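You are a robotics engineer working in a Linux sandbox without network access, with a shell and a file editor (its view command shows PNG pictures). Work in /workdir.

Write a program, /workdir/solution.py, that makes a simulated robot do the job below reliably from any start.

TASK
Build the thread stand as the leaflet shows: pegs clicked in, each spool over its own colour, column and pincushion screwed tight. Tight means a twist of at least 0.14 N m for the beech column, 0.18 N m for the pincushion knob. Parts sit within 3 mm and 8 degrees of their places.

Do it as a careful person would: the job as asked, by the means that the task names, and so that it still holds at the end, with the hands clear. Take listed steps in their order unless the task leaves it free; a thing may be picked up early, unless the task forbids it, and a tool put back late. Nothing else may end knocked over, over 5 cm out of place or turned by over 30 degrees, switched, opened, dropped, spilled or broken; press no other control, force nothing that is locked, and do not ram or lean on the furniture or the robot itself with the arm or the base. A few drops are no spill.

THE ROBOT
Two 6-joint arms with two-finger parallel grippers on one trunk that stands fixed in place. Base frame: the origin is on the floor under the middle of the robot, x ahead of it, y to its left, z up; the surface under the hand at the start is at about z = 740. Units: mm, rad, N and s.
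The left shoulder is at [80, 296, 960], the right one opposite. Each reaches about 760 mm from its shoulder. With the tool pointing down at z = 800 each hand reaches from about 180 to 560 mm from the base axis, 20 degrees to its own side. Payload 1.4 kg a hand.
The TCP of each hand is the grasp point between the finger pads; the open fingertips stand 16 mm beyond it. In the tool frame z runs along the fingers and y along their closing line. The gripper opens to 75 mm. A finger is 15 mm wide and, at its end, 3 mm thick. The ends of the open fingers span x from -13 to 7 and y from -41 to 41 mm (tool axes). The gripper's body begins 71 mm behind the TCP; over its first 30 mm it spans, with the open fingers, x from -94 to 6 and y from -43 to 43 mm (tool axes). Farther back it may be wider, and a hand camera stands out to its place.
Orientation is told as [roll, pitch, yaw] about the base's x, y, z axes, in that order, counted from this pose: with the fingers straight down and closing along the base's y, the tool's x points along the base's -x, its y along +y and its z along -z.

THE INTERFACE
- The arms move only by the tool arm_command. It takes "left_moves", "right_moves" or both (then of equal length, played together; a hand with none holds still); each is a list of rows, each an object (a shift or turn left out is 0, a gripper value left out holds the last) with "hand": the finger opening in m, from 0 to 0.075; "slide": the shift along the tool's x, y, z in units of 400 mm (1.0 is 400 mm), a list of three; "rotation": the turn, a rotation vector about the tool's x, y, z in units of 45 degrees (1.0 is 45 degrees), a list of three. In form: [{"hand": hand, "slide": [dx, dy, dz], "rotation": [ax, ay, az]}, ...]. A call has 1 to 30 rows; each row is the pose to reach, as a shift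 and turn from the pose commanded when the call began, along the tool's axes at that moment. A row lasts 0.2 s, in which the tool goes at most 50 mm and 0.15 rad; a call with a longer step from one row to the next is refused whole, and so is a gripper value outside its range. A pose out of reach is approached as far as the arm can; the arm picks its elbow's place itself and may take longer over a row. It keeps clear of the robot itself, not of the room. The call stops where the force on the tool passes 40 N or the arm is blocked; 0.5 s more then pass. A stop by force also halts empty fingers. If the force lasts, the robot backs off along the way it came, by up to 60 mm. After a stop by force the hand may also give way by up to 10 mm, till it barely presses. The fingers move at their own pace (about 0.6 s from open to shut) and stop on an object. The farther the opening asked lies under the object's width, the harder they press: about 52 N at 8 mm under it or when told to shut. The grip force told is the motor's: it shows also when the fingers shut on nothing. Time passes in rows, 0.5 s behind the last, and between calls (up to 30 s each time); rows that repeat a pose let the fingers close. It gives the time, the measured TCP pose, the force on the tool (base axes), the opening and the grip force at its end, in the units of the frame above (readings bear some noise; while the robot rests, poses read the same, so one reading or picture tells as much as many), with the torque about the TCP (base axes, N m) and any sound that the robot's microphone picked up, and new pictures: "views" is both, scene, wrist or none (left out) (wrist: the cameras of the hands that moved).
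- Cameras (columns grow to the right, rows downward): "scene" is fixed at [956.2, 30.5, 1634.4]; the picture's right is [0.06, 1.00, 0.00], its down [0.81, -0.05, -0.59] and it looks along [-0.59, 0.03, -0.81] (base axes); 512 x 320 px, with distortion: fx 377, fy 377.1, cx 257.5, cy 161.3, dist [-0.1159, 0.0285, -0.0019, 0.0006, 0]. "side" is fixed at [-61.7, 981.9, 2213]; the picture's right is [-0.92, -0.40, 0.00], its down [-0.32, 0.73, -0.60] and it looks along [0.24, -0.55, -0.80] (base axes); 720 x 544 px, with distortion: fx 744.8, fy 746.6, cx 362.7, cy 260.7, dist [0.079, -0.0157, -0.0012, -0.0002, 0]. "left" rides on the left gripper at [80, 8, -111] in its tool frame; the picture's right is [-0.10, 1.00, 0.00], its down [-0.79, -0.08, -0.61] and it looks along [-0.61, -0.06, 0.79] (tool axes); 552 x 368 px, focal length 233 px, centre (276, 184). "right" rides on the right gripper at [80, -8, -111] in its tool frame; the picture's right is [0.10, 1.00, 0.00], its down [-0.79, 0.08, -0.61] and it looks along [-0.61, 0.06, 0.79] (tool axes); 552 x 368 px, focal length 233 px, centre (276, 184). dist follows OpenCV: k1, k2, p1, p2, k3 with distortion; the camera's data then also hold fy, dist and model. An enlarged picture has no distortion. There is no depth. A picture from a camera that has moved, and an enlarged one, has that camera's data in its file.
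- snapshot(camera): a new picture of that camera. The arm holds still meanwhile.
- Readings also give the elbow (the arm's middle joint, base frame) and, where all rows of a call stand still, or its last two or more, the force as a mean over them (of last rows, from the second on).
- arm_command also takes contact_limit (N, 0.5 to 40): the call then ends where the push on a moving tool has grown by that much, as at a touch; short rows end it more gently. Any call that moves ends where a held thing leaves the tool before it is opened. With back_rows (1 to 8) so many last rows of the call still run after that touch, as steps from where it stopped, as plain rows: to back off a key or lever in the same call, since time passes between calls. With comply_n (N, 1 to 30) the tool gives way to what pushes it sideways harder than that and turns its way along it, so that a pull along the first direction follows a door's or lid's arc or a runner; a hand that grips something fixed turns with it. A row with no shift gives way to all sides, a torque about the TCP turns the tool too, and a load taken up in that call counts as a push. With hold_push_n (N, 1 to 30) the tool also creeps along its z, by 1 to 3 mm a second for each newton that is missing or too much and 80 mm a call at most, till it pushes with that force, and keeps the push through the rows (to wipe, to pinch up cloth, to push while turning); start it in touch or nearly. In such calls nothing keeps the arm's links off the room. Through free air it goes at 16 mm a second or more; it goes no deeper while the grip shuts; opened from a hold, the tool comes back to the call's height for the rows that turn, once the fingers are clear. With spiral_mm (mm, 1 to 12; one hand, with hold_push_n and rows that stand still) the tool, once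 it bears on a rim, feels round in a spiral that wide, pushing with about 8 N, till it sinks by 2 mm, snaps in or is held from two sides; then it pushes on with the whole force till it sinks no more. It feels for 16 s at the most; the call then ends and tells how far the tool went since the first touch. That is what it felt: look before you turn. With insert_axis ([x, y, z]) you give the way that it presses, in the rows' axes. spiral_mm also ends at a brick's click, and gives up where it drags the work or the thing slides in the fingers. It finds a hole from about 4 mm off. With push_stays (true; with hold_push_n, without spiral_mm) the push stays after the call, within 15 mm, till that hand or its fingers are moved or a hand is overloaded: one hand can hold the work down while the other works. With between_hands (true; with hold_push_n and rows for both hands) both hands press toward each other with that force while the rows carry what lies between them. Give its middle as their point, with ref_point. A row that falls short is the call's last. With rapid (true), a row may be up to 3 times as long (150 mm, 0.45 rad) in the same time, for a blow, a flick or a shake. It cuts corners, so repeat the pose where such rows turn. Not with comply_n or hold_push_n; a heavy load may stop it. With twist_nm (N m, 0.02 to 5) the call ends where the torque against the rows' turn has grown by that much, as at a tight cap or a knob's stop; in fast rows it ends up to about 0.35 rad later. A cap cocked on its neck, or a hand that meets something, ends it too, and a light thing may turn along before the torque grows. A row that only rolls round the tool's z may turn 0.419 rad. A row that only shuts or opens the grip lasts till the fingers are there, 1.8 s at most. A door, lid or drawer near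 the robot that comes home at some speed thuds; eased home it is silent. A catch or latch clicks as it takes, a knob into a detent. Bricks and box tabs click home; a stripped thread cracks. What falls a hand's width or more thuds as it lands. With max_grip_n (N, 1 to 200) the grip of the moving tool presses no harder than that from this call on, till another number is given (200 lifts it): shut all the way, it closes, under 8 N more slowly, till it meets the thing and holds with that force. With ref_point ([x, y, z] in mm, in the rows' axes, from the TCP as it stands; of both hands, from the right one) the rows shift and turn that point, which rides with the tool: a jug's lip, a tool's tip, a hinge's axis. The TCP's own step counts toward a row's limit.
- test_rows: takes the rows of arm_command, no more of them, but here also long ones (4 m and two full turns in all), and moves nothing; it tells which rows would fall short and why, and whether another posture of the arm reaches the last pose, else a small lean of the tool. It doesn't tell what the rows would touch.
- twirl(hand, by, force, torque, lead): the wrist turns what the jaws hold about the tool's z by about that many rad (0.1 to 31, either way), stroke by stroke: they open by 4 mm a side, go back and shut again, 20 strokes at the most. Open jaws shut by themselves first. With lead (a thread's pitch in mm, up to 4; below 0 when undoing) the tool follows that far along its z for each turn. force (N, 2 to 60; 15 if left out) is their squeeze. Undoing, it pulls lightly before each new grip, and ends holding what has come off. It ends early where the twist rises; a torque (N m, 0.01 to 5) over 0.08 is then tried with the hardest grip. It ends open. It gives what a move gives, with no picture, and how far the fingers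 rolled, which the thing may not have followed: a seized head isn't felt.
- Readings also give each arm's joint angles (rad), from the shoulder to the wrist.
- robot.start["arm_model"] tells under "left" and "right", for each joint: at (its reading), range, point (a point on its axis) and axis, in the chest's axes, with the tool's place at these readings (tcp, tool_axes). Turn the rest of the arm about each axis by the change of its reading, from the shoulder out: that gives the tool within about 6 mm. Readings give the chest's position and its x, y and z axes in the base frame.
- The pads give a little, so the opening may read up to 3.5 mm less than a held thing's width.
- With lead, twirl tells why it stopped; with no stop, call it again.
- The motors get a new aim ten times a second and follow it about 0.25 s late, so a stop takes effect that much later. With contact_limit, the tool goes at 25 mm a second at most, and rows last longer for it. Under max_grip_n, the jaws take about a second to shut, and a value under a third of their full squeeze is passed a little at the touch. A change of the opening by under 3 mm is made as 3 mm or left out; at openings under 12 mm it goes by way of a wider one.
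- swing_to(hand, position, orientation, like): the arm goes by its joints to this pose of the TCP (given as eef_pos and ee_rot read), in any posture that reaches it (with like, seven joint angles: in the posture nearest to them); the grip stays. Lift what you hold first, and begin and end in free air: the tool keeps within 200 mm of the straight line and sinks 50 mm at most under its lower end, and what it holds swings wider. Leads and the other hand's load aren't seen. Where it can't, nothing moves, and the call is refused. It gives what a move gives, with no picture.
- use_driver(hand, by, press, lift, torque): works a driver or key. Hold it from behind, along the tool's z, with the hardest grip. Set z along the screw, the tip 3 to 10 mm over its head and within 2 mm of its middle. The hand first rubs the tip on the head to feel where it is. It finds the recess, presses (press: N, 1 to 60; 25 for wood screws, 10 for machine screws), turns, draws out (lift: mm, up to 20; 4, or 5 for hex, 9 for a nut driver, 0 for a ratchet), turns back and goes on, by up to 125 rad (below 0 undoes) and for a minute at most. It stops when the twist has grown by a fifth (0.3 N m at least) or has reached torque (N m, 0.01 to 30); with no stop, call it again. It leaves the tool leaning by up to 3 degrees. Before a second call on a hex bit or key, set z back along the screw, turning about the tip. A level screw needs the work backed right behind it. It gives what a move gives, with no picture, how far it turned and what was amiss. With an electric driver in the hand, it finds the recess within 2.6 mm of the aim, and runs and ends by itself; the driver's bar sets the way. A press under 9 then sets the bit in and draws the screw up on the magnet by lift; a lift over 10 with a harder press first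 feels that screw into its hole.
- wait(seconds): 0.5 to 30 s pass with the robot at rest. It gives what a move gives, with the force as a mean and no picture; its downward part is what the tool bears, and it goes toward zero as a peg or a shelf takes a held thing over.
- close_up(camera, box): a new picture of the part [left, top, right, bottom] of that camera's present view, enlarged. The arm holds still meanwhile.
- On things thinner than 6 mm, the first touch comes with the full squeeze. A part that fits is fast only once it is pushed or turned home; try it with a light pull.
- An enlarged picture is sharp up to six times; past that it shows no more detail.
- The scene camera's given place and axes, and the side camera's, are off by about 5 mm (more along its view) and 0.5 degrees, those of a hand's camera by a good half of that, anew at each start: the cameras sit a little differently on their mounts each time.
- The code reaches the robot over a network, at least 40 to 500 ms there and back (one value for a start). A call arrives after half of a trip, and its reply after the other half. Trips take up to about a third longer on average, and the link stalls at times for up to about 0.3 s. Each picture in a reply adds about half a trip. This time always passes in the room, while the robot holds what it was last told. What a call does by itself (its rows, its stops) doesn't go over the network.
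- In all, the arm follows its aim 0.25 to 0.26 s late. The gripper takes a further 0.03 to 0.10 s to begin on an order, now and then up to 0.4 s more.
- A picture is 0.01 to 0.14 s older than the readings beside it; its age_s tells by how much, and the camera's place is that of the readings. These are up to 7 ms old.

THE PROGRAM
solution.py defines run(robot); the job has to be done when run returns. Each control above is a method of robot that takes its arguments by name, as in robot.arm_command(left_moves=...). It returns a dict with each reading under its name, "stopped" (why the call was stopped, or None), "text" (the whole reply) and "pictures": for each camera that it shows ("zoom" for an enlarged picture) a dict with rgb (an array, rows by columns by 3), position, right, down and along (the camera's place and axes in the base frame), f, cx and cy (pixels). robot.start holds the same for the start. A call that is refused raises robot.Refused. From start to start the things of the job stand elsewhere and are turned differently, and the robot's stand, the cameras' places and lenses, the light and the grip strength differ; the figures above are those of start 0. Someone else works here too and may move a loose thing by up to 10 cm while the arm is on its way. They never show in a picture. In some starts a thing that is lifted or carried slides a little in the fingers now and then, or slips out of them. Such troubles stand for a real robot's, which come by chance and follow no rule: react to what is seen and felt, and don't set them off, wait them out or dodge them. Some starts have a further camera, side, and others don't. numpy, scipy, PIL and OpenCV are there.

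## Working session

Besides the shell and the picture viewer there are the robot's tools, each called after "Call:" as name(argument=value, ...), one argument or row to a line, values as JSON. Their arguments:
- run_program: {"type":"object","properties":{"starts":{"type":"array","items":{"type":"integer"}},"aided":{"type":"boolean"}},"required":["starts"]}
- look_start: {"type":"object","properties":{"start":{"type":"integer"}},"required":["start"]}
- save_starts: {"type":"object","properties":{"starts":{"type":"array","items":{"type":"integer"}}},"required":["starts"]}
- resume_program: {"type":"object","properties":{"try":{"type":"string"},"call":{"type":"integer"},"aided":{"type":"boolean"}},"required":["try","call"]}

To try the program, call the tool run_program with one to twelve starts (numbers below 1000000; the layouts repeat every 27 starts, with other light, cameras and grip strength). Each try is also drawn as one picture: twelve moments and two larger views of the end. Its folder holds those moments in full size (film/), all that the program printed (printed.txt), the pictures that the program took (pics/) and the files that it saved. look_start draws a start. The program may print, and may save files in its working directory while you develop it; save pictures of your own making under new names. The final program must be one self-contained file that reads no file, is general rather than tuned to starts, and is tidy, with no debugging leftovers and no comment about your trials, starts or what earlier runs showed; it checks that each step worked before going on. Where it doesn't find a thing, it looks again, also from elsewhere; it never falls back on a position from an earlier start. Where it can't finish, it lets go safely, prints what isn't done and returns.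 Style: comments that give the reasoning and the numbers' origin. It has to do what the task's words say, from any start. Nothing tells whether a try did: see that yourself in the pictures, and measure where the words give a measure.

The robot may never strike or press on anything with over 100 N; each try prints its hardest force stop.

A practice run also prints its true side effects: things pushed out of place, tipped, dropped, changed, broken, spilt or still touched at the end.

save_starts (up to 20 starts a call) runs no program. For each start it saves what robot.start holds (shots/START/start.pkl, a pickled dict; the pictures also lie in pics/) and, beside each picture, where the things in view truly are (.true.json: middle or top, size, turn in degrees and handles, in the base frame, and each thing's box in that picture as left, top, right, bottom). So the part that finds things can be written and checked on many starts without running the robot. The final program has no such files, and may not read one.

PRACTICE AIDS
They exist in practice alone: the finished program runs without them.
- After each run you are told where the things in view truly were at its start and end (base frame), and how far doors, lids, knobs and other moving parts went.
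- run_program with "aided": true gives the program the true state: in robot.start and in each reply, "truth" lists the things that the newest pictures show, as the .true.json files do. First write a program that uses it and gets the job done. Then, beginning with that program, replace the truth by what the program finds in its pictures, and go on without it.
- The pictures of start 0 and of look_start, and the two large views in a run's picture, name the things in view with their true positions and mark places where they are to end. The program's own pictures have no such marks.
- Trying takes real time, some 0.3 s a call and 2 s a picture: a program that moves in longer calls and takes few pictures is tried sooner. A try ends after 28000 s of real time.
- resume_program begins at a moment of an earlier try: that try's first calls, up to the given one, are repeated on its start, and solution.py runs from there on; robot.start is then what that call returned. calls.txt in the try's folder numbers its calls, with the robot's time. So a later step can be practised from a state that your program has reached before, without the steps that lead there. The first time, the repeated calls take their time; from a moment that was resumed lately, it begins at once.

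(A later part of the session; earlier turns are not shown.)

Call:
run_program(
  starts=[27,28,30,31,32,34,35,36,39,45,47,43],
  aided=true,
)

```text
start 27: the program crashed; ended at 1694 s after 986 calls; force stops 0; side effects: sew bobbin is still touched; picture: runs/031_start27/film.png
truly, at the start (base frame, mm): thread stand base middle [443.0, 81.0, 760.0], turned 92.0 degrees; cotton spool middle [465.0, -230.0, 764.0], turned 163.0 degrees; cotton spool middle [432.0, -152.0, 764.0], turned 121.0 degrees; cotton spool middle [553.0, -238.0, 764.0], turned 16.0 degrees; cotton spool middle [560.0, -296.0, 764.0], turned -127.0 degrees; cotton spool middle [348.0, -185.0, 764.0], turned 80.0 degrees; bobbin shelf middle [536.0, 305.0, 757.0], turned -68.0 degrees; pink bobbin middle [386.0, -108.0, 758.0], turned -173.0 degrees; pink bobbin middle [416.0, -326.0, 750.0], turned -180.0 degrees; pink bobbin middle [334.0, -301.0, 750.0], turned -86.0 degrees; beech column middle [547.0, 435.0, 796.0], turned -88.0 degrees; spool peg middle [347.0, 435.0, 780.0], turned -88.0 degrees; spool peg middle [349.0, 350.0, 780.0], turned -88.0 degrees; spool peg middle [352.0, 265.0, 780.0], turned -88.0 degrees; spool peg middle [428.0, 397.0, 780.0], turned -88.0 degrees; spool peg middle [431.0, 307.0, 780.0], turned -88.0 degrees
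truly, at the end (base frame, mm): thread stand base middle [443.0, 81.0, 760.0], turned 92.0 degrees; cotton spool middle [505.0, 82.0, 803.0], turned -134.0 degrees; cotton spool middle [459.0, 140.0, 803.0], turned 142.0 degrees; cotton spool middle [391.0, 115.0, 803.0], turned 48.0 degrees; cotton spool middle [393.0, 43.0, 803.0], turned -87.0 degrees; cotton spool middle [463.0, 22.0, 803.0], turned 95.0 degrees; bobbin shelf middle [443.0, 81.0, 850.0], turned -34.0 degrees; pink bobbin middle [463.0, 109.0, 851.0], turned -109.0 degrees; pink bobbin middle [455.0, 48.0, 867.0], turned -58.0 degrees; pink bobbin middle [334.0, -301.0, 750.0], turned -86.0 degrees; beech column middle [443.0, 81.0, 818.0], turned -22.0 degrees; spool peg middle [394.0, 42.0, 798.0], turned 174.0 degrees; spool peg middle [505.0, 82.0, 798.0], turned -122.0 degrees; spool peg middle [464.0, 22.0, 798.0], turned -107.0 degrees; spool peg middle [460.0, 140.0, 798.0], turned -57.0 degrees; spool peg middle [392.0, 115.0, 798.0], turned -44.0 degrees
n.py")["run"](Robot())
  File "solution.py", line 2356, in run
    try: _run(robot)
         ~~~~^^^^^^^
  File "solution.py", line 2267, in run
    ready = ready and persist(bench, lambda: advance(bench, seats), lambda: sum(seat.done for seat in seats) >= count)
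                      ~~~~~~~^^^^^^^^^^^^^^^^^^^^^^^^^^^^^^^^^^^^^^^^^^^^^^^^^^^^^^^^^^^^^^^^^^^^^^^^^^^^^^^^^^^^^^^^^
  File "solution.py", line 2241, in persist
    step()
    ~~~~^^
  File "solution.py", line 2267, in <lambda>
    ready = ready and persist(bench, lambda: advance(bench, seats), lambda: sum(seat.done for seat in seats) >= count)
                                             ~~~~~~~^^^^^^^^^^^^^^
  File "solution.py", line 2208, in advance
    put(bench, hold.arm, seat)
    ~~~^^^^^^^^^^^^^^^^^^^^^^^
  File "solution.py", line 1930, in put
    mouth, arm.heard = line_up(bench, arm, seat, offset), ""
                       ~~~~~~~^^^^^^^^^^^^^^^^^^^^^^^^^^
  File "solution.py", line 1845, in line_up
    mouth = sight_mouth(bench, arm, seat) + arm.pose[:3, :2] @ offset * (1, 1, 0)
            ~~~~~~~~~~~^^^^^^^^^^^^^^^^^^
  File "solution.py", line 1822, in sight_mouth
    watch_base(bench, arm)
    ~~~~~~~~~~^^^^^^^^^^^^
  File "solution.py", line 1809, in watch_base
    if not bench.spot_base(arm, radius):
           ~~~~~~~~~~~~~~~^^^^^^^^^^^^^
  File "solution.py", line 1202, in spot_base
    sighting = self.sight_base(view, radius)
  File "solution.py", line 1195, in sight_base
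    return search(view, shape, pose @ about(Z, span(min(radius / 250, np.pi / 5), 0.16)),
                  grid(span(radius, step), span(radius, step), span(radius / 10, 4 * step)),
                  spread((radius / 2, radius / 2, radius / 4), (tilt, tilt, radius / 400)), self.solids(*self.stand), pose)
  File "solution.py", line 980, in search
    scores = np.concatenate([coarse.scan(shape, start, offsets, solids) for start in starts])
                             ~~~~~~~~~~~^^^^^^^^^^^^^^^^^^^^^^^^^^^^^^^
  File "solution.py", line 942, in scan
    points, normals = self.outline(shape, pose, 5.0)
                      ~~~~~~~~~~~~^^^^^^^^^^^^^^^^^^
  File "solution.py", line 883, in outline
    keep = ~blocked(points, eye, shape.solids[["d" not in marks for marks in shape.marks]])
                                 ~~~~~~~~~~~~^^^^^^^^^^^^^^^^^^^^^^^^^^^^^^^^^^^^^^^^^^^^^
IndexError: boolean index did not match indexed array along axis 0; size of axis is 118 but size of corresponding boolean axis is 89

start 28: the program ran to its end; ended at 1991 s after 1005 calls; force stops 0; side effects: none; picture: runs/031_start28/film.png
truly, at the start (base frame, mm): thread stand base middle [505.0, 45.0, 760.0], turned -86.0 degrees; cotton spool middle [510.0, -274.0, 764.0], turned -140.0 degrees; cotton spool middle [344.0, -110.0, 760.0], turned -165.0 degrees; cotton spool middle [606.0, -296.0, 764.0], turned 179.0 degrees; cotton spool middle [382.0, -245.0, 764.0], turned 37.0 degrees; cotton spool middle [386.0, -329.0, 764.0], turned 167.0 degrees; bobbin shelf middle [594.0, 278.0, 757.0], turned -68.0 degrees; pink bobbin middle [536.0, -198.0, 750.0], turned 144.0 degrees; pink bobbin middle [579.0, -229.0, 750.0], turned -164.0 degrees; pink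 bobbin middle [548.0, -354.0, 750.0], turned 1.0 degrees; beech column middle [606.0, 409.0, 796.0], turned -88.0 degrees; spool peg middle [406.0, 408.0, 780.0], turned -88.0 degrees; spool peg middle [408.0, 323.0, 780.0], turned -88.0 degrees; spool peg middle [410.0, 238.0, 780.0], turned -88.0 degrees; spool peg middle [487.0, 371.0, 780.0], turned -88.0 degrees; spool peg middle [489.0, 281.0, 780.0], turned -88.0 degrees
truly, at the end (base frame, mm): thread stand base middle [505.0, 45.0, 760.0], turned -86.0 degrees; cotton spool middle [443.0, 40.0, 803.0], turned -111.0 degrees; cotton spool middle [490.0, -16.0, 803.0], turned -149.0 degrees; cotton spool middle [557.0, 12.0, 803.0], turned -127.0 degrees; cotton spool middle [552.0, 85.0, 803.0], turned 43.0 degrees; cotton spool middle [481.0, 102.0, 803.0], turned -152.0 degrees; bobbin shelf middle [505.0, 46.0, 849.0], turned -85.0 degrees; pink bobbin middle [539.0, 50.0, 849.0], turned 170.0 degrees; pink bobbin middle [485.0, 75.0, 849.0], turned -161.0 degrees; pink bobbin middle [490.0, 15.0, 849.0], turned 6.0 degrees; beech column middle [505.0, 45.0, 818.0], turned -131.0 degrees; spool peg middle [552.0, 85.0, 798.0], turned -144.0 degrees; spool peg middle [443.0, 41.0, 798.0], turned -168.0 degrees; spool peg middle [481.0, 103.0, 798.0], turned 89.0 degrees; spool peg middle [490.0, -15.0, 798.0], turned -115.0 degrees; spool peg middle [557.0, 12.0, 798.0], turned -129.0 degrees
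The column is tight at 0.45 N m after 4.2 turns.
Setback: dropped on purpose.
The peg isn't where it was expected; looking for it.
Setback: the peg has turned up elsewhere.
The pincushion is tight at 0.37 N m after 6.2 turns.
The thread stand is built.

start 30: the program ran to its end; ended at 2091 s after 863 calls; force stops 0; side effects: none; picture: runs/031_start30/film.png
truly, at the start (base frame, mm): thread stand base middle [498.0, 3.0, 760.0], turned 45.0 degrees; cotton spool middle [466.0, -316.0, 764.0], turned 103.0 degrees; cotton spool middle [531.0, -177.0, 764.0], turned -64.0 degrees; cotton spool middle [547.0, -234.0, 764.0], turned 59.0 degrees; cotton spool middle [499.0, -372.0, 764.0], turned 19.0 degrees; cotton spool middle [395.0, -329.0, 764.0], turned -7.0 degrees; bobbin shelf middle [587.0, 260.0, 757.0], turned -72.0 degrees; pink bobbin middle [658.0, -179.0, 754.0], turned 154.0 degrees; pink bobbin middle [619.0, -327.0, 750.0], turned 73.0 degrees; pink bobbin middle [479.0, -272.0, 750.0], turned -80.0 degrees; beech column middle [607.0, 389.0, 796.0], turned -92.0 degrees; spool peg middle [407.0, 402.0, 780.0], turned -92.0 degrees; spool peg middle [404.0, 317.0, 780.0], turned -92.0 degrees; spool peg middle [401.0, 232.0, 780.0], turned -92.0 degrees; spool peg middle [486.0, 359.0, 780.0], turned -92.0 degrees; spool peg middle [482.0, 269.0, 780.0], turned -92.0 degrees
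truly, at the end (base frame, mm): thread stand base middle [498.0, 3.0, 760.0], turned 45.0 degrees; cotton spool middle [466.0, -316.0, 764.0], turned 103.0 degrees; cotton spool middle [531.0, -177.0, 764.0], turned -64.0 degrees; cotton spool middle [547.0, -234.0, 764.0], turned 59.0 degrees; cotton spool middle [499.0, -372.0, 764.0], turned 19.0 degrees; cotton spool middle [395.0, -329.0, 764.0], turned -7.0 degrees; bobbin shelf middle [589.0, 272.0, 757.0], turned -70.0 degrees; pink bobbin middle [658.0, -179.0, 754.0], turned 154.0 degrees; pink bobbin middle [619.0, -327.0, 750.0], turned 73.0 degrees; pink bobbin middle [479.0, -272.0, 750.0], turned -80.0 degrees; beech column middle [498.0, 3.0, 818.0], turned -132.0 degrees; spool peg middle [470.0, -53.0, 798.0], turned -151.0 degrees; spool peg middle [553.0, 31.0, 798.0], turned -146.0 degrees; spool peg middle [602.0, 409.0, 751.0], turned -88.0 degrees; spool peg middle [542.0, -41.0, 798.0], turned -158.0 degrees; spool peg middle [436.0, 12.0, 798.0], turned 168.0 degrees
The column is tight at 0.58 N m after 4.0 turns.
Setback: dropped on purpose.
The peg isn't where it was expected; looking for it.
Setback: the peg has turned up elsewhere.
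Setback: the fingers didn't get the peg.
Setback: the peg can't be taken as planned.
Not done: peg, yellow spool, green spool, blue spool, white spool, red spool, shelf, bobbin, bobbin, bobbin, pincushion.

start 31: the program ran to its end; ended at 1778 s after 904 calls; force stops 0; side effects: none; picture: runs/031_start31/film.png
truly, at the start (base frame, mm): thread stand base middle [327.0, 115.0, 760.0], turned -33.0 degrees; cotton spool middle [401.0, -178.0, 764.0], turned -170.0 degrees; cotton spool middle [460.0, -110.0, 764.0], turned 169.0 degrees; cotton spool middle [517.0, -187.0, 764.0], turned -104.0 degrees; cotton spool middle [274.0, -192.0, 764.0], turned 149.0 degrees; cotton spool middle [335.0, -258.0, 764.0], turned -136.0 degrees; bobbin shelf middle [498.0, 384.0, 757.0], turned -67.0 degrees; pink bobbin middle [528.0, 41.0, 746.0], turned 92.0 degrees; pink bobbin middle [353.0, -170.0, 750.0], turned -80.0 degrees; pink bobbin middle [419.0, -269.0, 750.0], turned -123.0 degrees; beech column middle [506.0, 515.0, 796.0], turned -87.0 degrees; spool peg middle [306.0, 509.0, 780.0], turned -87.0 degrees; spool peg middle [310.0, 424.0, 780.0], turned -87.0 degrees; spool peg middle [315.0, 339.0, 780.0], turned -87.0 degrees; spool peg middle [388.0, 473.0, 780.0], turned -87.0 degrees; spool peg middle [393.0, 383.0, 780.0], turned -87.0 degrees
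truly, at the end (base frame, mm): thread stand base middle [327.0, 115.0, 760.0], turned -33.0 degrees; cotton spool middle [293.0, 62.0, 803.0], turned -132.0 degrees; cotton spool middle [366.0, 66.0, 803.0], turned -179.0 degrees; cotton spool middle [385.0, 137.0, 803.0], turned -103.0 degrees; cotton spool middle [323.0, 176.0, 804.0], turned 154.0 degrees; cotton spool middle [267.0, 130.0, 803.0], turned -67.0 degrees; bobbin shelf middle [326.0, 114.0, 849.0], turned -154.0 degrees; pink bobbin middle [291.0, 117.0, 849.0], turned 136.0 degrees; pink bobbin middle [345.0, 144.0, 849.0], turned -17.0 degrees; pink bobbin middle [341.0, 83.0, 849.0], turned -90.0 degrees; beech column middle [327.0, 115.0, 818.0], turned -135.0 degrees; spool peg middle [267.0, 131.0, 798.0], turned 135.0 degrees; spool peg middle [385.0, 136.0, 798.0], turned -140.0 degrees; spool peg middle [293.0, 63.0, 798.0], turned -155.0 degrees; spool peg middle [324.0, 176.0, 798.0], turned -108.0 degrees; spool peg middle [365.0, 66.0, 798.0], turned -146.0 degrees
The column is tight at 0.39 N m after 4.1 turns.
Setback: dropped on purpose.
The pincushion is tight at 0.60 N m after 6.1 turns.
The thread stand is built.

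start 32: the program ran to its end; ended at 1643 s after 854 calls; force stops 0; side effects: none; picture: runs/031_start32/film.png
truly, at the start (base frame, mm): thread stand base middle [422.0, 17.0, 760.0], turned 168.0 degrees; cotton spool middle [547.0, -296.0, 764.0], turned 139.0 degrees; cotton spool middle [405.0, -127.0, 760.0], turned 122.0 degrees; cotton spool middle [439.0, -379.0, 764.0], turned -35.0 degrees; cotton spool middle [591.0, -361.0, 764.0], turned 129.0 degrees; cotton spool middle [390.0, -310.0, 764.0], turned -77.0 degrees; bobbin shelf middle [596.0, 273.0, 757.0], turned -69.0 degrees; pink bobbin middle [623.0, -52.0, 746.0], turned -4.0 degrees; pink bobbin middle [498.0, -281.0, 750.0], turned -66.0 degrees; pink bobbin middle [532.0, -240.0, 750.0], turned 113.0 degrees; beech column middle [609.0, 403.0, 796.0], turned -89.0 degrees; spool peg middle [409.0, 405.0, 780.0], turned -89.0 degrees; spool peg middle [411.0, 320.0, 780.0], turned -89.0 degrees; spool peg middle [412.0, 235.0, 780.0], turned -89.0 degrees; spool peg middle [490.0, 366.0, 780.0], turned -89.0 degrees; spool peg middle [491.0, 276.0, 780.0], turned -89.0 degrees
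truly, at the end (base frame, mm): thread stand base middle [422.0, 17.0, 760.0], turned 168.0 degrees; cotton spool middle [435.0, 77.0, 803.0], turned -171.0 degrees; cotton spool middle [368.0, 48.0, 803.0], turned -173.0 degrees; cotton spool middle [376.0, -25.0, 803.0], turned 16.0 degrees; cotton spool middle [447.0, -40.0, 803.0], turned -146.0 degrees; cotton spool middle [483.0, 24.0, 803.0], turned -37.0 degrees; bobbin shelf middle [421.0, 17.0, 849.0], turned -73.0 degrees; pink bobbin middle [413.0, -16.0, 849.0], turned -1.0 degrees; pink bobbin middle [396.0, 41.0, 849.0], turned 15.0 degrees; pink bobbin middle [454.0, 27.0, 849.0], turned 152.0 degrees; beech column middle [422.0, 17.0, 818.0], turned -145.0 degrees; spool peg middle [368.0, 48.0, 798.0], turned 138.0 degrees; spool peg middle [447.0, -39.0, 798.0], turned -123.0 degrees; spool peg middle [376.0, -24.0, 798.0], turned -146.0 degrees; spool peg middle [484.0, 24.0, 798.0], turned -134.0 degrees; spool peg middle [435.0, 78.0, 798.0], turned -103.0 degrees
The column is tight at 0.44 N m after 4.1 turns.
Setback: dropped on purpose.
The blue spool isn't where it was expected; looking for it.
Setback: the blue spool has turned up elsewhere.
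The pincushion is tight at 0.63 N m after 6.1 turns.
The thread stand is built.

start 34: the program ran to its end; ended at 2045 s after 911 calls; force stops 0; side effects: none; picture: runs/031_start34/film.png
truly, at the start (base frame, mm): thread stand base middle [364.0, 42.0, 760.0], turned 161.0 degrees; cotton spool middle [316.0, -182.0, 764.0], turned -92.0 degrees; cotton spool middle [457.0, -153.0, 764.0], turned -91.0 degrees; cotton spool middle [350.0, -324.0, 764.0], turned -23.0 degrees; cotton spool middle [293.0, -315.0, 764.0], turned 132.0 degrees; cotton spool middle [253.0, -208.0, 764.0], turned 100.0 degrees; bobbin shelf middle [456.0, 308.0, 757.0], turned -72.0 degrees; pink bobbin middle [445.0, -112.0, 750.0], turned -19.0 degrees; pink bobbin middle [376.0, -271.0, 750.0], turned 136.0 degrees; pink bobbin middle [308.0, -251.0, 750.0], turned -13.0 degrees; beech column middle [475.0, 438.0, 796.0], turned -92.0 degrees; spool peg middle [276.0, 450.0, 780.0], turned -92.0 degrees; spool peg middle [273.0, 365.0, 780.0], turned -92.0 degrees; spool peg middle [270.0, 280.0, 780.0], turned -92.0 degrees; spool peg middle [354.0, 407.0, 780.0], turned -92.0 degrees; spool peg middle [351.0, 317.0, 780.0], turned -92.0 degrees
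truly, at the end (base frame, mm): thread stand base middle [364.0, 42.0, 760.0], turned 162.0 degrees; cotton spool middle [382.0, 101.0, 803.0], turned -48.0 degrees; cotton spool middle [314.0, 79.0, 803.0], turned -47.0 degrees; cotton spool middle [313.0, 5.0, 803.0], turned 97.0 degrees; cotton spool middle [383.0, -17.0, 803.0], turned -170.0 degrees; cotton spool middle [425.0, 41.0, 803.0], turned -163.0 degrees; bobbin shelf middle [364.0, 42.0, 849.0], turned -79.0 degrees; pink bobbin middle [353.0, 10.0, 849.0], turned -56.0 degrees; pink bobbin middle [342.0, 69.0, 849.0], turned -165.0 degrees; pink bobbin middle [398.0, 49.0, 849.0], turned 72.0 degrees; beech column middle [364.0, 42.0, 818.0], turned -153.0 degrees; spool peg middle [382.0, -17.0, 798.0], turned 177.0 degrees; spool peg middle [383.0, 101.0, 798.0], turned -142.0 degrees; spool peg middle [313.0, 6.0, 798.0], turned -113.0 degrees; spool peg middle [314.0, 79.0, 798.0], turned 127.0 degrees; spool peg middle [426.0, 42.0, 798.0], turned -133.0 degrees
The column is tight at 0.62 N m after 4.1 turns.
Setback: dropped on purpose.
The white spool isn't where it was expected; looking for it.
Setback: the white spool has turned up elsewhere.
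Setback: the fingers didn't get the bobbin.
The bobbin isn't where it was expected; looking for it.
Setback: the bobbin has turned up elsewhere.
The pincushion is tight at 0.56 N m after 6.1 turns.
The thread stand is built.

start 35: the program ran to its end; ended at 2070 s after 1045 calls; force stops 0; side effects: none; picture: runs/031_start35/film.png
truly, at the start (base frame, mm): thread stand base middle [518.0, -75.0, 760.0], turned -104.0 degrees; cotton spool middle [565.0, -337.0, 764.0], turned -94.0 degrees; cotton spool middle [373.0, -291.0, 764.0], turned -115.0 degrees; cotton spool middle [452.0, -437.0, 764.0], turned 161.0 degrees; cotton spool middle [476.0, -368.0, 764.0], turned 175.0 degrees; cotton spool middle [396.0, -459.0, 764.0], turned -92.0 degrees; bobbin shelf middle [619.0, 149.0, 757.0], turned -70.0 degrees; pink bobbin middle [367.0, -182.0, 746.0], turned -57.0 degrees; pink bobbin middle [606.0, -342.0, 758.0], turned -92.0 degrees; pink bobbin middle [531.0, -418.0, 750.0], turned -6.0 degrees; beech column middle [636.0, 279.0, 796.0], turned -90.0 degrees; spool peg middle [436.0, 286.0, 780.0], turned -90.0 degrees; spool peg middle [435.0, 201.0, 780.0], turned -90.0 degrees; spool peg middle [434.0, 116.0, 780.0], turned -90.0 degrees; spool peg middle [515.0, 245.0, 780.0], turned -90.0 degrees; spool peg middle [515.0, 155.0, 780.0], turned -90.0 degrees
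truly, at the end (base frame, mm): thread stand base middle [518.0, -75.0, 760.0], turned -105.0 degrees; cotton spool middle [458.0, -59.0, 803.0], turned -102.0 degrees; cotton spool middle [485.0, -128.0, 804.0], turned -67.0 degrees; cotton spool middle [558.0, -123.0, 803.0], turned -143.0 degrees; cotton spool middle [576.0, -53.0, 803.0], turned -148.0 degrees; cotton spool middle [515.0, -13.0, 803.0], turned -71.0 degrees; bobbin shelf middle [517.0, -74.0, 849.0], turned -104.0 degrees; pink bobbin middle [494.0, -99.0, 849.0], turned -102.0 degrees; pink bobbin middle [508.0, -40.0, 849.0], turned -86.0 degrees; pink bobbin middle [551.0, -83.0, 849.0], turned 4.0 degrees; beech column middle [518.0, -75.0, 818.0], turned -130.0 degrees; spool peg middle [576.0, -52.0, 798.0], turned -142.0 degrees; spool peg middle [485.0, -127.0, 798.0], turned -121.0 degrees; spool peg middle [557.0, -123.0, 798.0], turned -115.0 degrees; spool peg middle [458.0, -59.0, 798.0], turned -152.0 degrees; spool peg middle [515.0, -13.0, 798.0], turned -89.0 degrees
The column is tight at 0.36 N m after 4.0 turns.
Setback: dropped on purpose.
The shelf isn't where it was expected; looking for it.
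Setback: the shelf has turned up elsewhere.
The bobbin isn't where it was expected; looking for it.
Setback: the bobbin has turned up elsewhere.
The pincushion is tight at 0.57 N m after 6.1 turns.
The thread stand is built.

start 36: the program ran to its end; ended at 1784 s after 824 calls; force stops 0; side effects: none; picture: runs/031_start36/film.png
truly, at the start (base frame, mm): thread stand base middle [311.0, 113.0, 760.0], turned -12.0 degrees; cotton spool middle [389.0, -133.0, 764.0], turned 62.0 degrees; cotton spool middle [457.0, -100.0, 764.0], turned 107.0 degrees; cotton spool middle [378.0, -204.0, 764.0], turned -17.0 degrees; cotton spool middle [364.0, -271.0, 764.0], turned -164.0 degrees; cotton spool middle [295.0, -280.0, 764.0], turned 18.0 degrees; bobbin shelf middle [467.0, 332.0, 757.0], turned -69.0 degrees; pink bobbin middle [390.0, -75.0, 750.0], turned -62.0 degrees; pink bobbin middle [278.0, -159.0, 750.0], turned 63.0 degrees; pink bobbin middle [425.0, -199.0, 758.0], turned -93.0 degrees; beech column middle [479.0, 463.0, 796.0], turned -89.0 degrees; spool peg middle [279.0, 464.0, 780.0], turned -89.0 degrees; spool peg middle [281.0, 379.0, 780.0], turned -89.0 degrees; spool peg middle [283.0, 294.0, 780.0], turned -89.0 degrees; spool peg middle [360.0, 425.0, 780.0], turned -89.0 degrees; spool peg middle [362.0, 335.0, 780.0], turned -89.0 degrees
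truly, at the end (base frame, mm): thread stand base middle [311.0, 113.0, 760.0], turned -12.0 degrees; cotton spool middle [298.0, 51.0, 803.0], turned 31.0 degrees; cotton spool middle [365.0, 81.0, 803.0], turned 140.0 degrees; cotton spool middle [357.0, 154.0, 803.0], turned -1.0 degrees; cotton spool middle [286.0, 168.0, 804.0], turned -76.0 degrees; cotton spool middle [250.0, 106.0, 803.0], turned 51.0 degrees; bobbin shelf middle [311.0, 112.0, 849.0], turned -133.0 degrees; pink bobbin middle [319.0, 146.0, 849.0], turned -34.0 degrees; pink bobbin middle [278.0, 101.0, 849.0], turned 162.0 degrees; pink bobbin middle [337.0, 89.0, 849.0], turned 9.0 degrees; beech column middle [311.0, 113.0, 818.0], turned -138.0 degrees; spool peg middle [357.0, 154.0, 798.0], turned -168.0 degrees; spool peg middle [365.0, 82.0, 798.0], turned 172.0 degrees; spool peg middle [299.0, 52.0, 798.0], turned 169.0 degrees; spool peg middle [286.0, 169.0, 798.0], turned -100.0 degrees; spool peg middle [250.0, 106.0, 798.0], turned -179.0 degrees
The column is tight at 0.40 N m after 4.1 turns.
Setback: dropped on purpose.
The pincushion isn't where it was expected; looking for it.
Setback: the pincushion has turned up elsewhere.
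The pincushion is tight at 0.50 N m after 6.1 turns.
The thread stand is built.

start 39: the program ran to its end; ended at 2827 s after 1055 calls; force stops 0; side effects: none; picture: runs/031_start39/film.png
truly, at the start (base frame, mm): thread stand base middle [321.0, -3.0, 760.0], turned -36.0 degrees; cotton spool middle [280.0, -239.0, 764.0], turned -87.0 degrees; cotton spool middle [324.0, -196.0, 764.0], turned -28.0 degrees; cotton spool middle [380.0, -353.0, 764.0], turned -167.0 degrees; cotton spool middle [471.0, -301.0, 764.0], turned -60.0 degrees; cotton spool middle [319.0, -359.0, 764.0], turned 41.0 degrees; bobbin shelf middle [479.0, 259.0, 757.0], turned -70.0 degrees; pink bobbin middle [209.0, -212.0, 750.0], turned 175.0 degrees; pink bobbin middle [339.0, -299.0, 750.0], turned -127.0 degrees; pink bobbin middle [373.0, -247.0, 750.0], turned -168.0 degrees; beech column middle [493.0, 389.0, 796.0], turned -90.0 degrees; spool peg middle [293.0, 393.0, 780.0], turned -90.0 degrees; spool peg middle [294.0, 308.0, 780.0], turned -90.0 degrees; spool peg middle [294.0, 223.0, 780.0], turned -90.0 degrees; spool peg middle [373.0, 353.0, 780.0], turned -90.0 degrees; spool peg middle [374.0, 263.0, 780.0], turned -90.0 degrees
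truly, at the end (base frame, mm): thread stand base middle [321.0, -3.0, 760.0], turned -36.0 degrees; cotton spool middle [284.0, -54.0, 803.0], turned -91.0 degrees; cotton spool middle [357.0, -53.0, 803.0], turned -31.0 degrees; cotton spool middle [380.0, 16.0, 803.0], turned -107.0 degrees; cotton spool middle [321.0, 59.0, 803.0], turned -7.0 degrees; cotton spool middle [261.0, 16.0, 803.0], turned 124.0 degrees; bobbin shelf middle [320.0, -3.0, 849.0], turned -32.0 degrees; pink bobbin middle [337.0, -33.0, 849.0], turned 129.0 degrees; pink bobbin middle [345.0, -3.0, 853.0], turned 43.0 degrees; pink bobbin middle [339.0, 27.0, 849.0], turned -12.0 degrees; beech column middle [321.0, -3.0, 818.0], turned -128.0 degrees; spool peg middle [358.0, -53.0, 798.0], turned 158.0 degrees; spool peg middle [285.0, -53.0, 798.0], turned 157.0 degrees; spool peg middle [380.0, 17.0, 798.0], turned -79.0 degrees; spool peg middle [321.0, 59.0, 798.0], turned -118.0 degrees; spool peg middle [262.0, 16.0, 798.0], turned 177.0 degrees
Setback: dropped on purpose.
The column isn't where it was expected; looking for it.
Setback: the column has turned up elsewhere.
The column is tight at 0.45 N m after 4.1 turns.
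The bobbin isn't where it was expected; looking for it.
Setback: no bobbin can be found.
Setback: the bobbin doesn't go on.
Setback: the bobbin can't be taken as planned.
Not done: bobbin, pincushion.

start 45: the program ran to its end; ended at 1822 s after 953 calls; force stops 0; side effects: none; picture: runs/031_start45/film.png
truly, at the start (base frame, mm): thread stand base middle [443.0, 106.0, 760.0], turned -31.0 degrees; cotton spool middle [490.0, -135.0, 764.0], turned -90.0 degrees; cotton spool middle [637.0, 81.0, 760.0], turned 48.0 degrees; cotton spool middle [409.0, -158.0, 764.0], turned -135.0 degrees; cotton spool middle [418.0, -214.0, 764.0], turned 11.0 degrees; cotton spool middle [552.0, -277.0, 764.0], turned 3.0 degrees; bobbin shelf middle [609.0, 360.0, 757.0], turned -69.0 degrees; pink bobbin middle [403.0, -57.0, 754.0], turned -156.0 degrees; pink bobbin middle [453.0, -278.0, 750.0], turned 156.0 degrees; pink bobbin middle [614.0, -191.0, 750.0], turned -5.0 degrees; beech column middle [622.0, 490.0, 796.0], turned -89.0 degrees; spool peg middle [422.0, 491.0, 780.0], turned -89.0 degrees; spool peg middle [423.0, 406.0, 780.0], turned -89.0 degrees; spool peg middle [425.0, 321.0, 780.0], turned -89.0 degrees; spool peg middle [502.0, 453.0, 780.0], turned -89.0 degrees; spool peg middle [504.0, 363.0, 780.0], turned -89.0 degrees
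truly, at the end (base frame, mm): thread stand base middle [443.0, 106.0, 760.0], turned -31.0 degrees; cotton spool middle [411.0, 53.0, 803.0], turned -65.0 degrees; cotton spool middle [483.0, 59.0, 803.0], turned 124.0 degrees; cotton spool middle [500.0, 130.0, 803.0], turned -157.0 degrees; cotton spool middle [437.0, 168.0, 803.0], turned 33.0 degrees; cotton spool middle [383.0, 120.0, 803.0], turned 47.0 degrees; bobbin shelf middle [442.0, 107.0, 849.0], turned -30.0 degrees; pink bobbin middle [460.0, 137.0, 849.0], turned -98.0 degrees; pink bobbin middle [460.0, 77.0, 849.0], turned 166.0 degrees; pink bobbin middle [408.0, 107.0, 849.0], turned 26.0 degrees; beech column middle [443.0, 106.0, 818.0], turned -104.0 degrees; spool peg middle [437.0, 168.0, 798.0], turned -117.0 degrees; spool peg middle [382.0, 120.0, 798.0], turned 159.0 degrees; spool peg middle [411.0, 53.0, 798.0], turned -125.0 degrees; spool peg middle [484.0, 60.0, 798.0], turned -114.0 degrees; pincushion knob middle [443.0, 106.0, 877.0], turned -88.0 degrees
The column is tight at 0.51 N m after 4.1 turns.
Setback: the left arm was stopped: stopped in row 6 (left hand): the held thing left the tool; the commanded pose is now the measured one.
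The shelf isn't where it was expected; looking for it.
Setback: the shelf has turned up elsewhere.
Setback: dropped on purpose.
The bobbin isn't where it was expected; looking for it.
Setback: the bobbin has turned up elsewhere.
Setback: the bobbin can't be lined up with its seat.
The pincushion is tight at 0.75 N m after 6.2 turns.
The thread stand is built.

start 47: the program ran to its end; ended at 2398 s after 879 calls; force stops 0; side effects: none; picture: runs/031_start47/film.png
truly, at the start (base frame, mm): thread stand base middle [457.0, 24.0, 760.0], turned 64.0 degrees; cotton spool middle [523.0, -229.0, 764.0], turned -42.0 degrees; cotton spool middle [434.0, -203.0, 764.0], turned 147.0 degrees; cotton spool middle [460.0, -263.0, 764.0], turned -154.0 degrees; cotton spool middle [435.0, -316.0, 764.0], turned -72.0 degrees; cotton spool middle [371.0, -339.0, 764.0], turned -131.0 degrees; bobbin shelf middle [582.0, 279.0, 757.0], turned -65.0 degrees; pink bobbin middle [657.0, -38.0, 746.0], turned 93.0 degrees; pink bobbin middle [537.0, -362.0, 750.0], turned -103.0 degrees; pink bobbin middle [569.0, -250.0, 750.0], turned -67.0 degrees; beech column middle [585.0, 410.0, 796.0], turned -85.0 degrees; spool peg middle [385.0, 396.0, 780.0], turned -85.0 degrees; spool peg middle [393.0, 311.0, 780.0], turned -85.0 degrees; spool peg middle [401.0, 227.0, 780.0], turned -85.0 degrees; spool peg middle [469.0, 364.0, 780.0], turned -85.0 degrees; spool peg middle [477.0, 274.0, 780.0], turned -85.0 degrees
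truly, at the end (base frame, mm): thread stand base middle [457.0, 24.0, 760.0], turned 64.0 degrees; cotton spool middle [512.0, -3.0, 803.0], turned -27.0 degrees; cotton spool middle [500.0, 67.0, 803.0], turned -163.0 degrees; cotton spool middle [172.0, 138.0, 66.0], turned -95.0 degrees; cotton spool middle [395.0, 12.0, 803.0], turned -9.0 degrees; cotton spool middle [448.0, -37.0, 803.0], turned -118.0 degrees; bobbin shelf middle [582.0, 279.0, 757.0], turned -65.0 degrees; pink bobbin middle [657.0, -38.0, 746.0], turned 93.0 degrees; pink bobbin middle [537.0, -362.0, 750.0], turned -103.0 degrees; pink bobbin middle [569.0, -250.0, 750.0], turned -67.0 degrees; beech column middle [457.0, 24.0, 818.0], turned -126.0 degrees; spool peg middle [395.0, 13.0, 798.0], turned 169.0 degrees; spool peg middle [427.0, 78.0, 798.0], turned -57.0 degrees; spool peg middle [512.0, -3.0, 798.0], turned -123.0 degrees; spool peg middle [448.0, -38.0, 798.0], turned -113.0 degrees; spool peg middle [500.0, 68.0, 798.0], turned -82.0 degrees
The column is tight at 0.52 N m after 4.0 turns.
Setback: dropped on purpose.
The green spool isn't where it was expected; looking for it.
Setback: no green spool can be found.
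The blue spool isn't where it was expected; looking for it.
Setback: the blue spool has turned up elsewhere.
Not done: green spool, shelf, bobbin, bobbin, bobbin, pincushion.

start 43: the program ran to its end; ended at 1631 s after 866 calls; force stops 0; side effects: none; picture: runs/031_start43/film.png
truly, at the start (base frame, mm): thread stand base middle [410.0, 123.0, 760.0], turned 109.0 degrees; cotton spool middle [273.0, -274.0, 764.0], turned -177.0 degrees; cotton spool middle [291.0, -93.0, 764.0], turned -171.0 degrees; cotton spool middle [519.0, -205.0, 764.0], turned -73.0 degrees; cotton spool middle [339.0, -157.0, 764.0], turned 125.0 degrees; cotton spool middle [443.0, -150.0, 764.0], turned -67.0 degrees; bobbin shelf middle [490.0, 354.0, 757.0], turned -67.0 degrees; pink bobbin middle [253.0, 39.0, 746.0], turned 109.0 degrees; pink bobbin middle [348.0, -267.0, 750.0], turned 5.0 degrees; pink bobbin middle [510.0, -268.0, 750.0], turned -169.0 degrees; beech column middle [498.0, 485.0, 796.0], turned -87.0 degrees; spool peg middle [298.0, 479.0, 780.0], turned -87.0 degrees; spool peg middle [302.0, 394.0, 780.0], turned -87.0 degrees; spool peg middle [307.0, 309.0, 780.0], turned -87.0 degrees; spool peg middle [380.0, 443.0, 780.0], turned -87.0 degrees; spool peg middle [385.0, 354.0, 780.0], turned -87.0 degrees
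truly, at the end (base frame, mm): thread stand base middle [410.0, 124.0, 760.0], turned 108.0 degrees; cotton spool middle [468.0, 143.0, 803.0], turned -173.0 degrees; cotton spool middle [410.0, 186.0, 803.0], turned -113.0 degrees; cotton spool middle [351.0, 142.0, 804.0], turned -11.0 degrees; cotton spool middle [373.0, 73.0, 803.0], turned 147.0 degrees; cotton spool middle [447.0, 73.0, 803.0], turned -48.0 degrees; bobbin shelf middle [409.0, 123.0, 849.0], turned -132.0 degrees; pink bobbin middle [435.0, 99.0, 849.0], turned 143.0 degrees; pink bobbin middle [375.0, 112.0, 849.0], turned 59.0 degrees; pink bobbin middle [416.0, 156.0, 849.0], turned -153.0 degrees; beech column middle [410.0, 124.0, 818.0], turned -131.0 degrees; spool peg middle [446.0, 73.0, 798.0], turned -154.0 degrees; spool peg middle [410.0, 186.0, 798.0], turned -99.0 degrees; spool peg middle [351.0, 143.0, 799.0], turned 172.0 degrees; spool peg middle [469.0, 143.0, 798.0], turned -129.0 degrees; spool peg middle [373.0, 73.0, 798.0], turned -140.0 degrees
The column is tight at 0.49 N m after 4.1 turns.
The pincushion is tight at 0.54 N m after 6.1 turns.
The thread stand is built.
```

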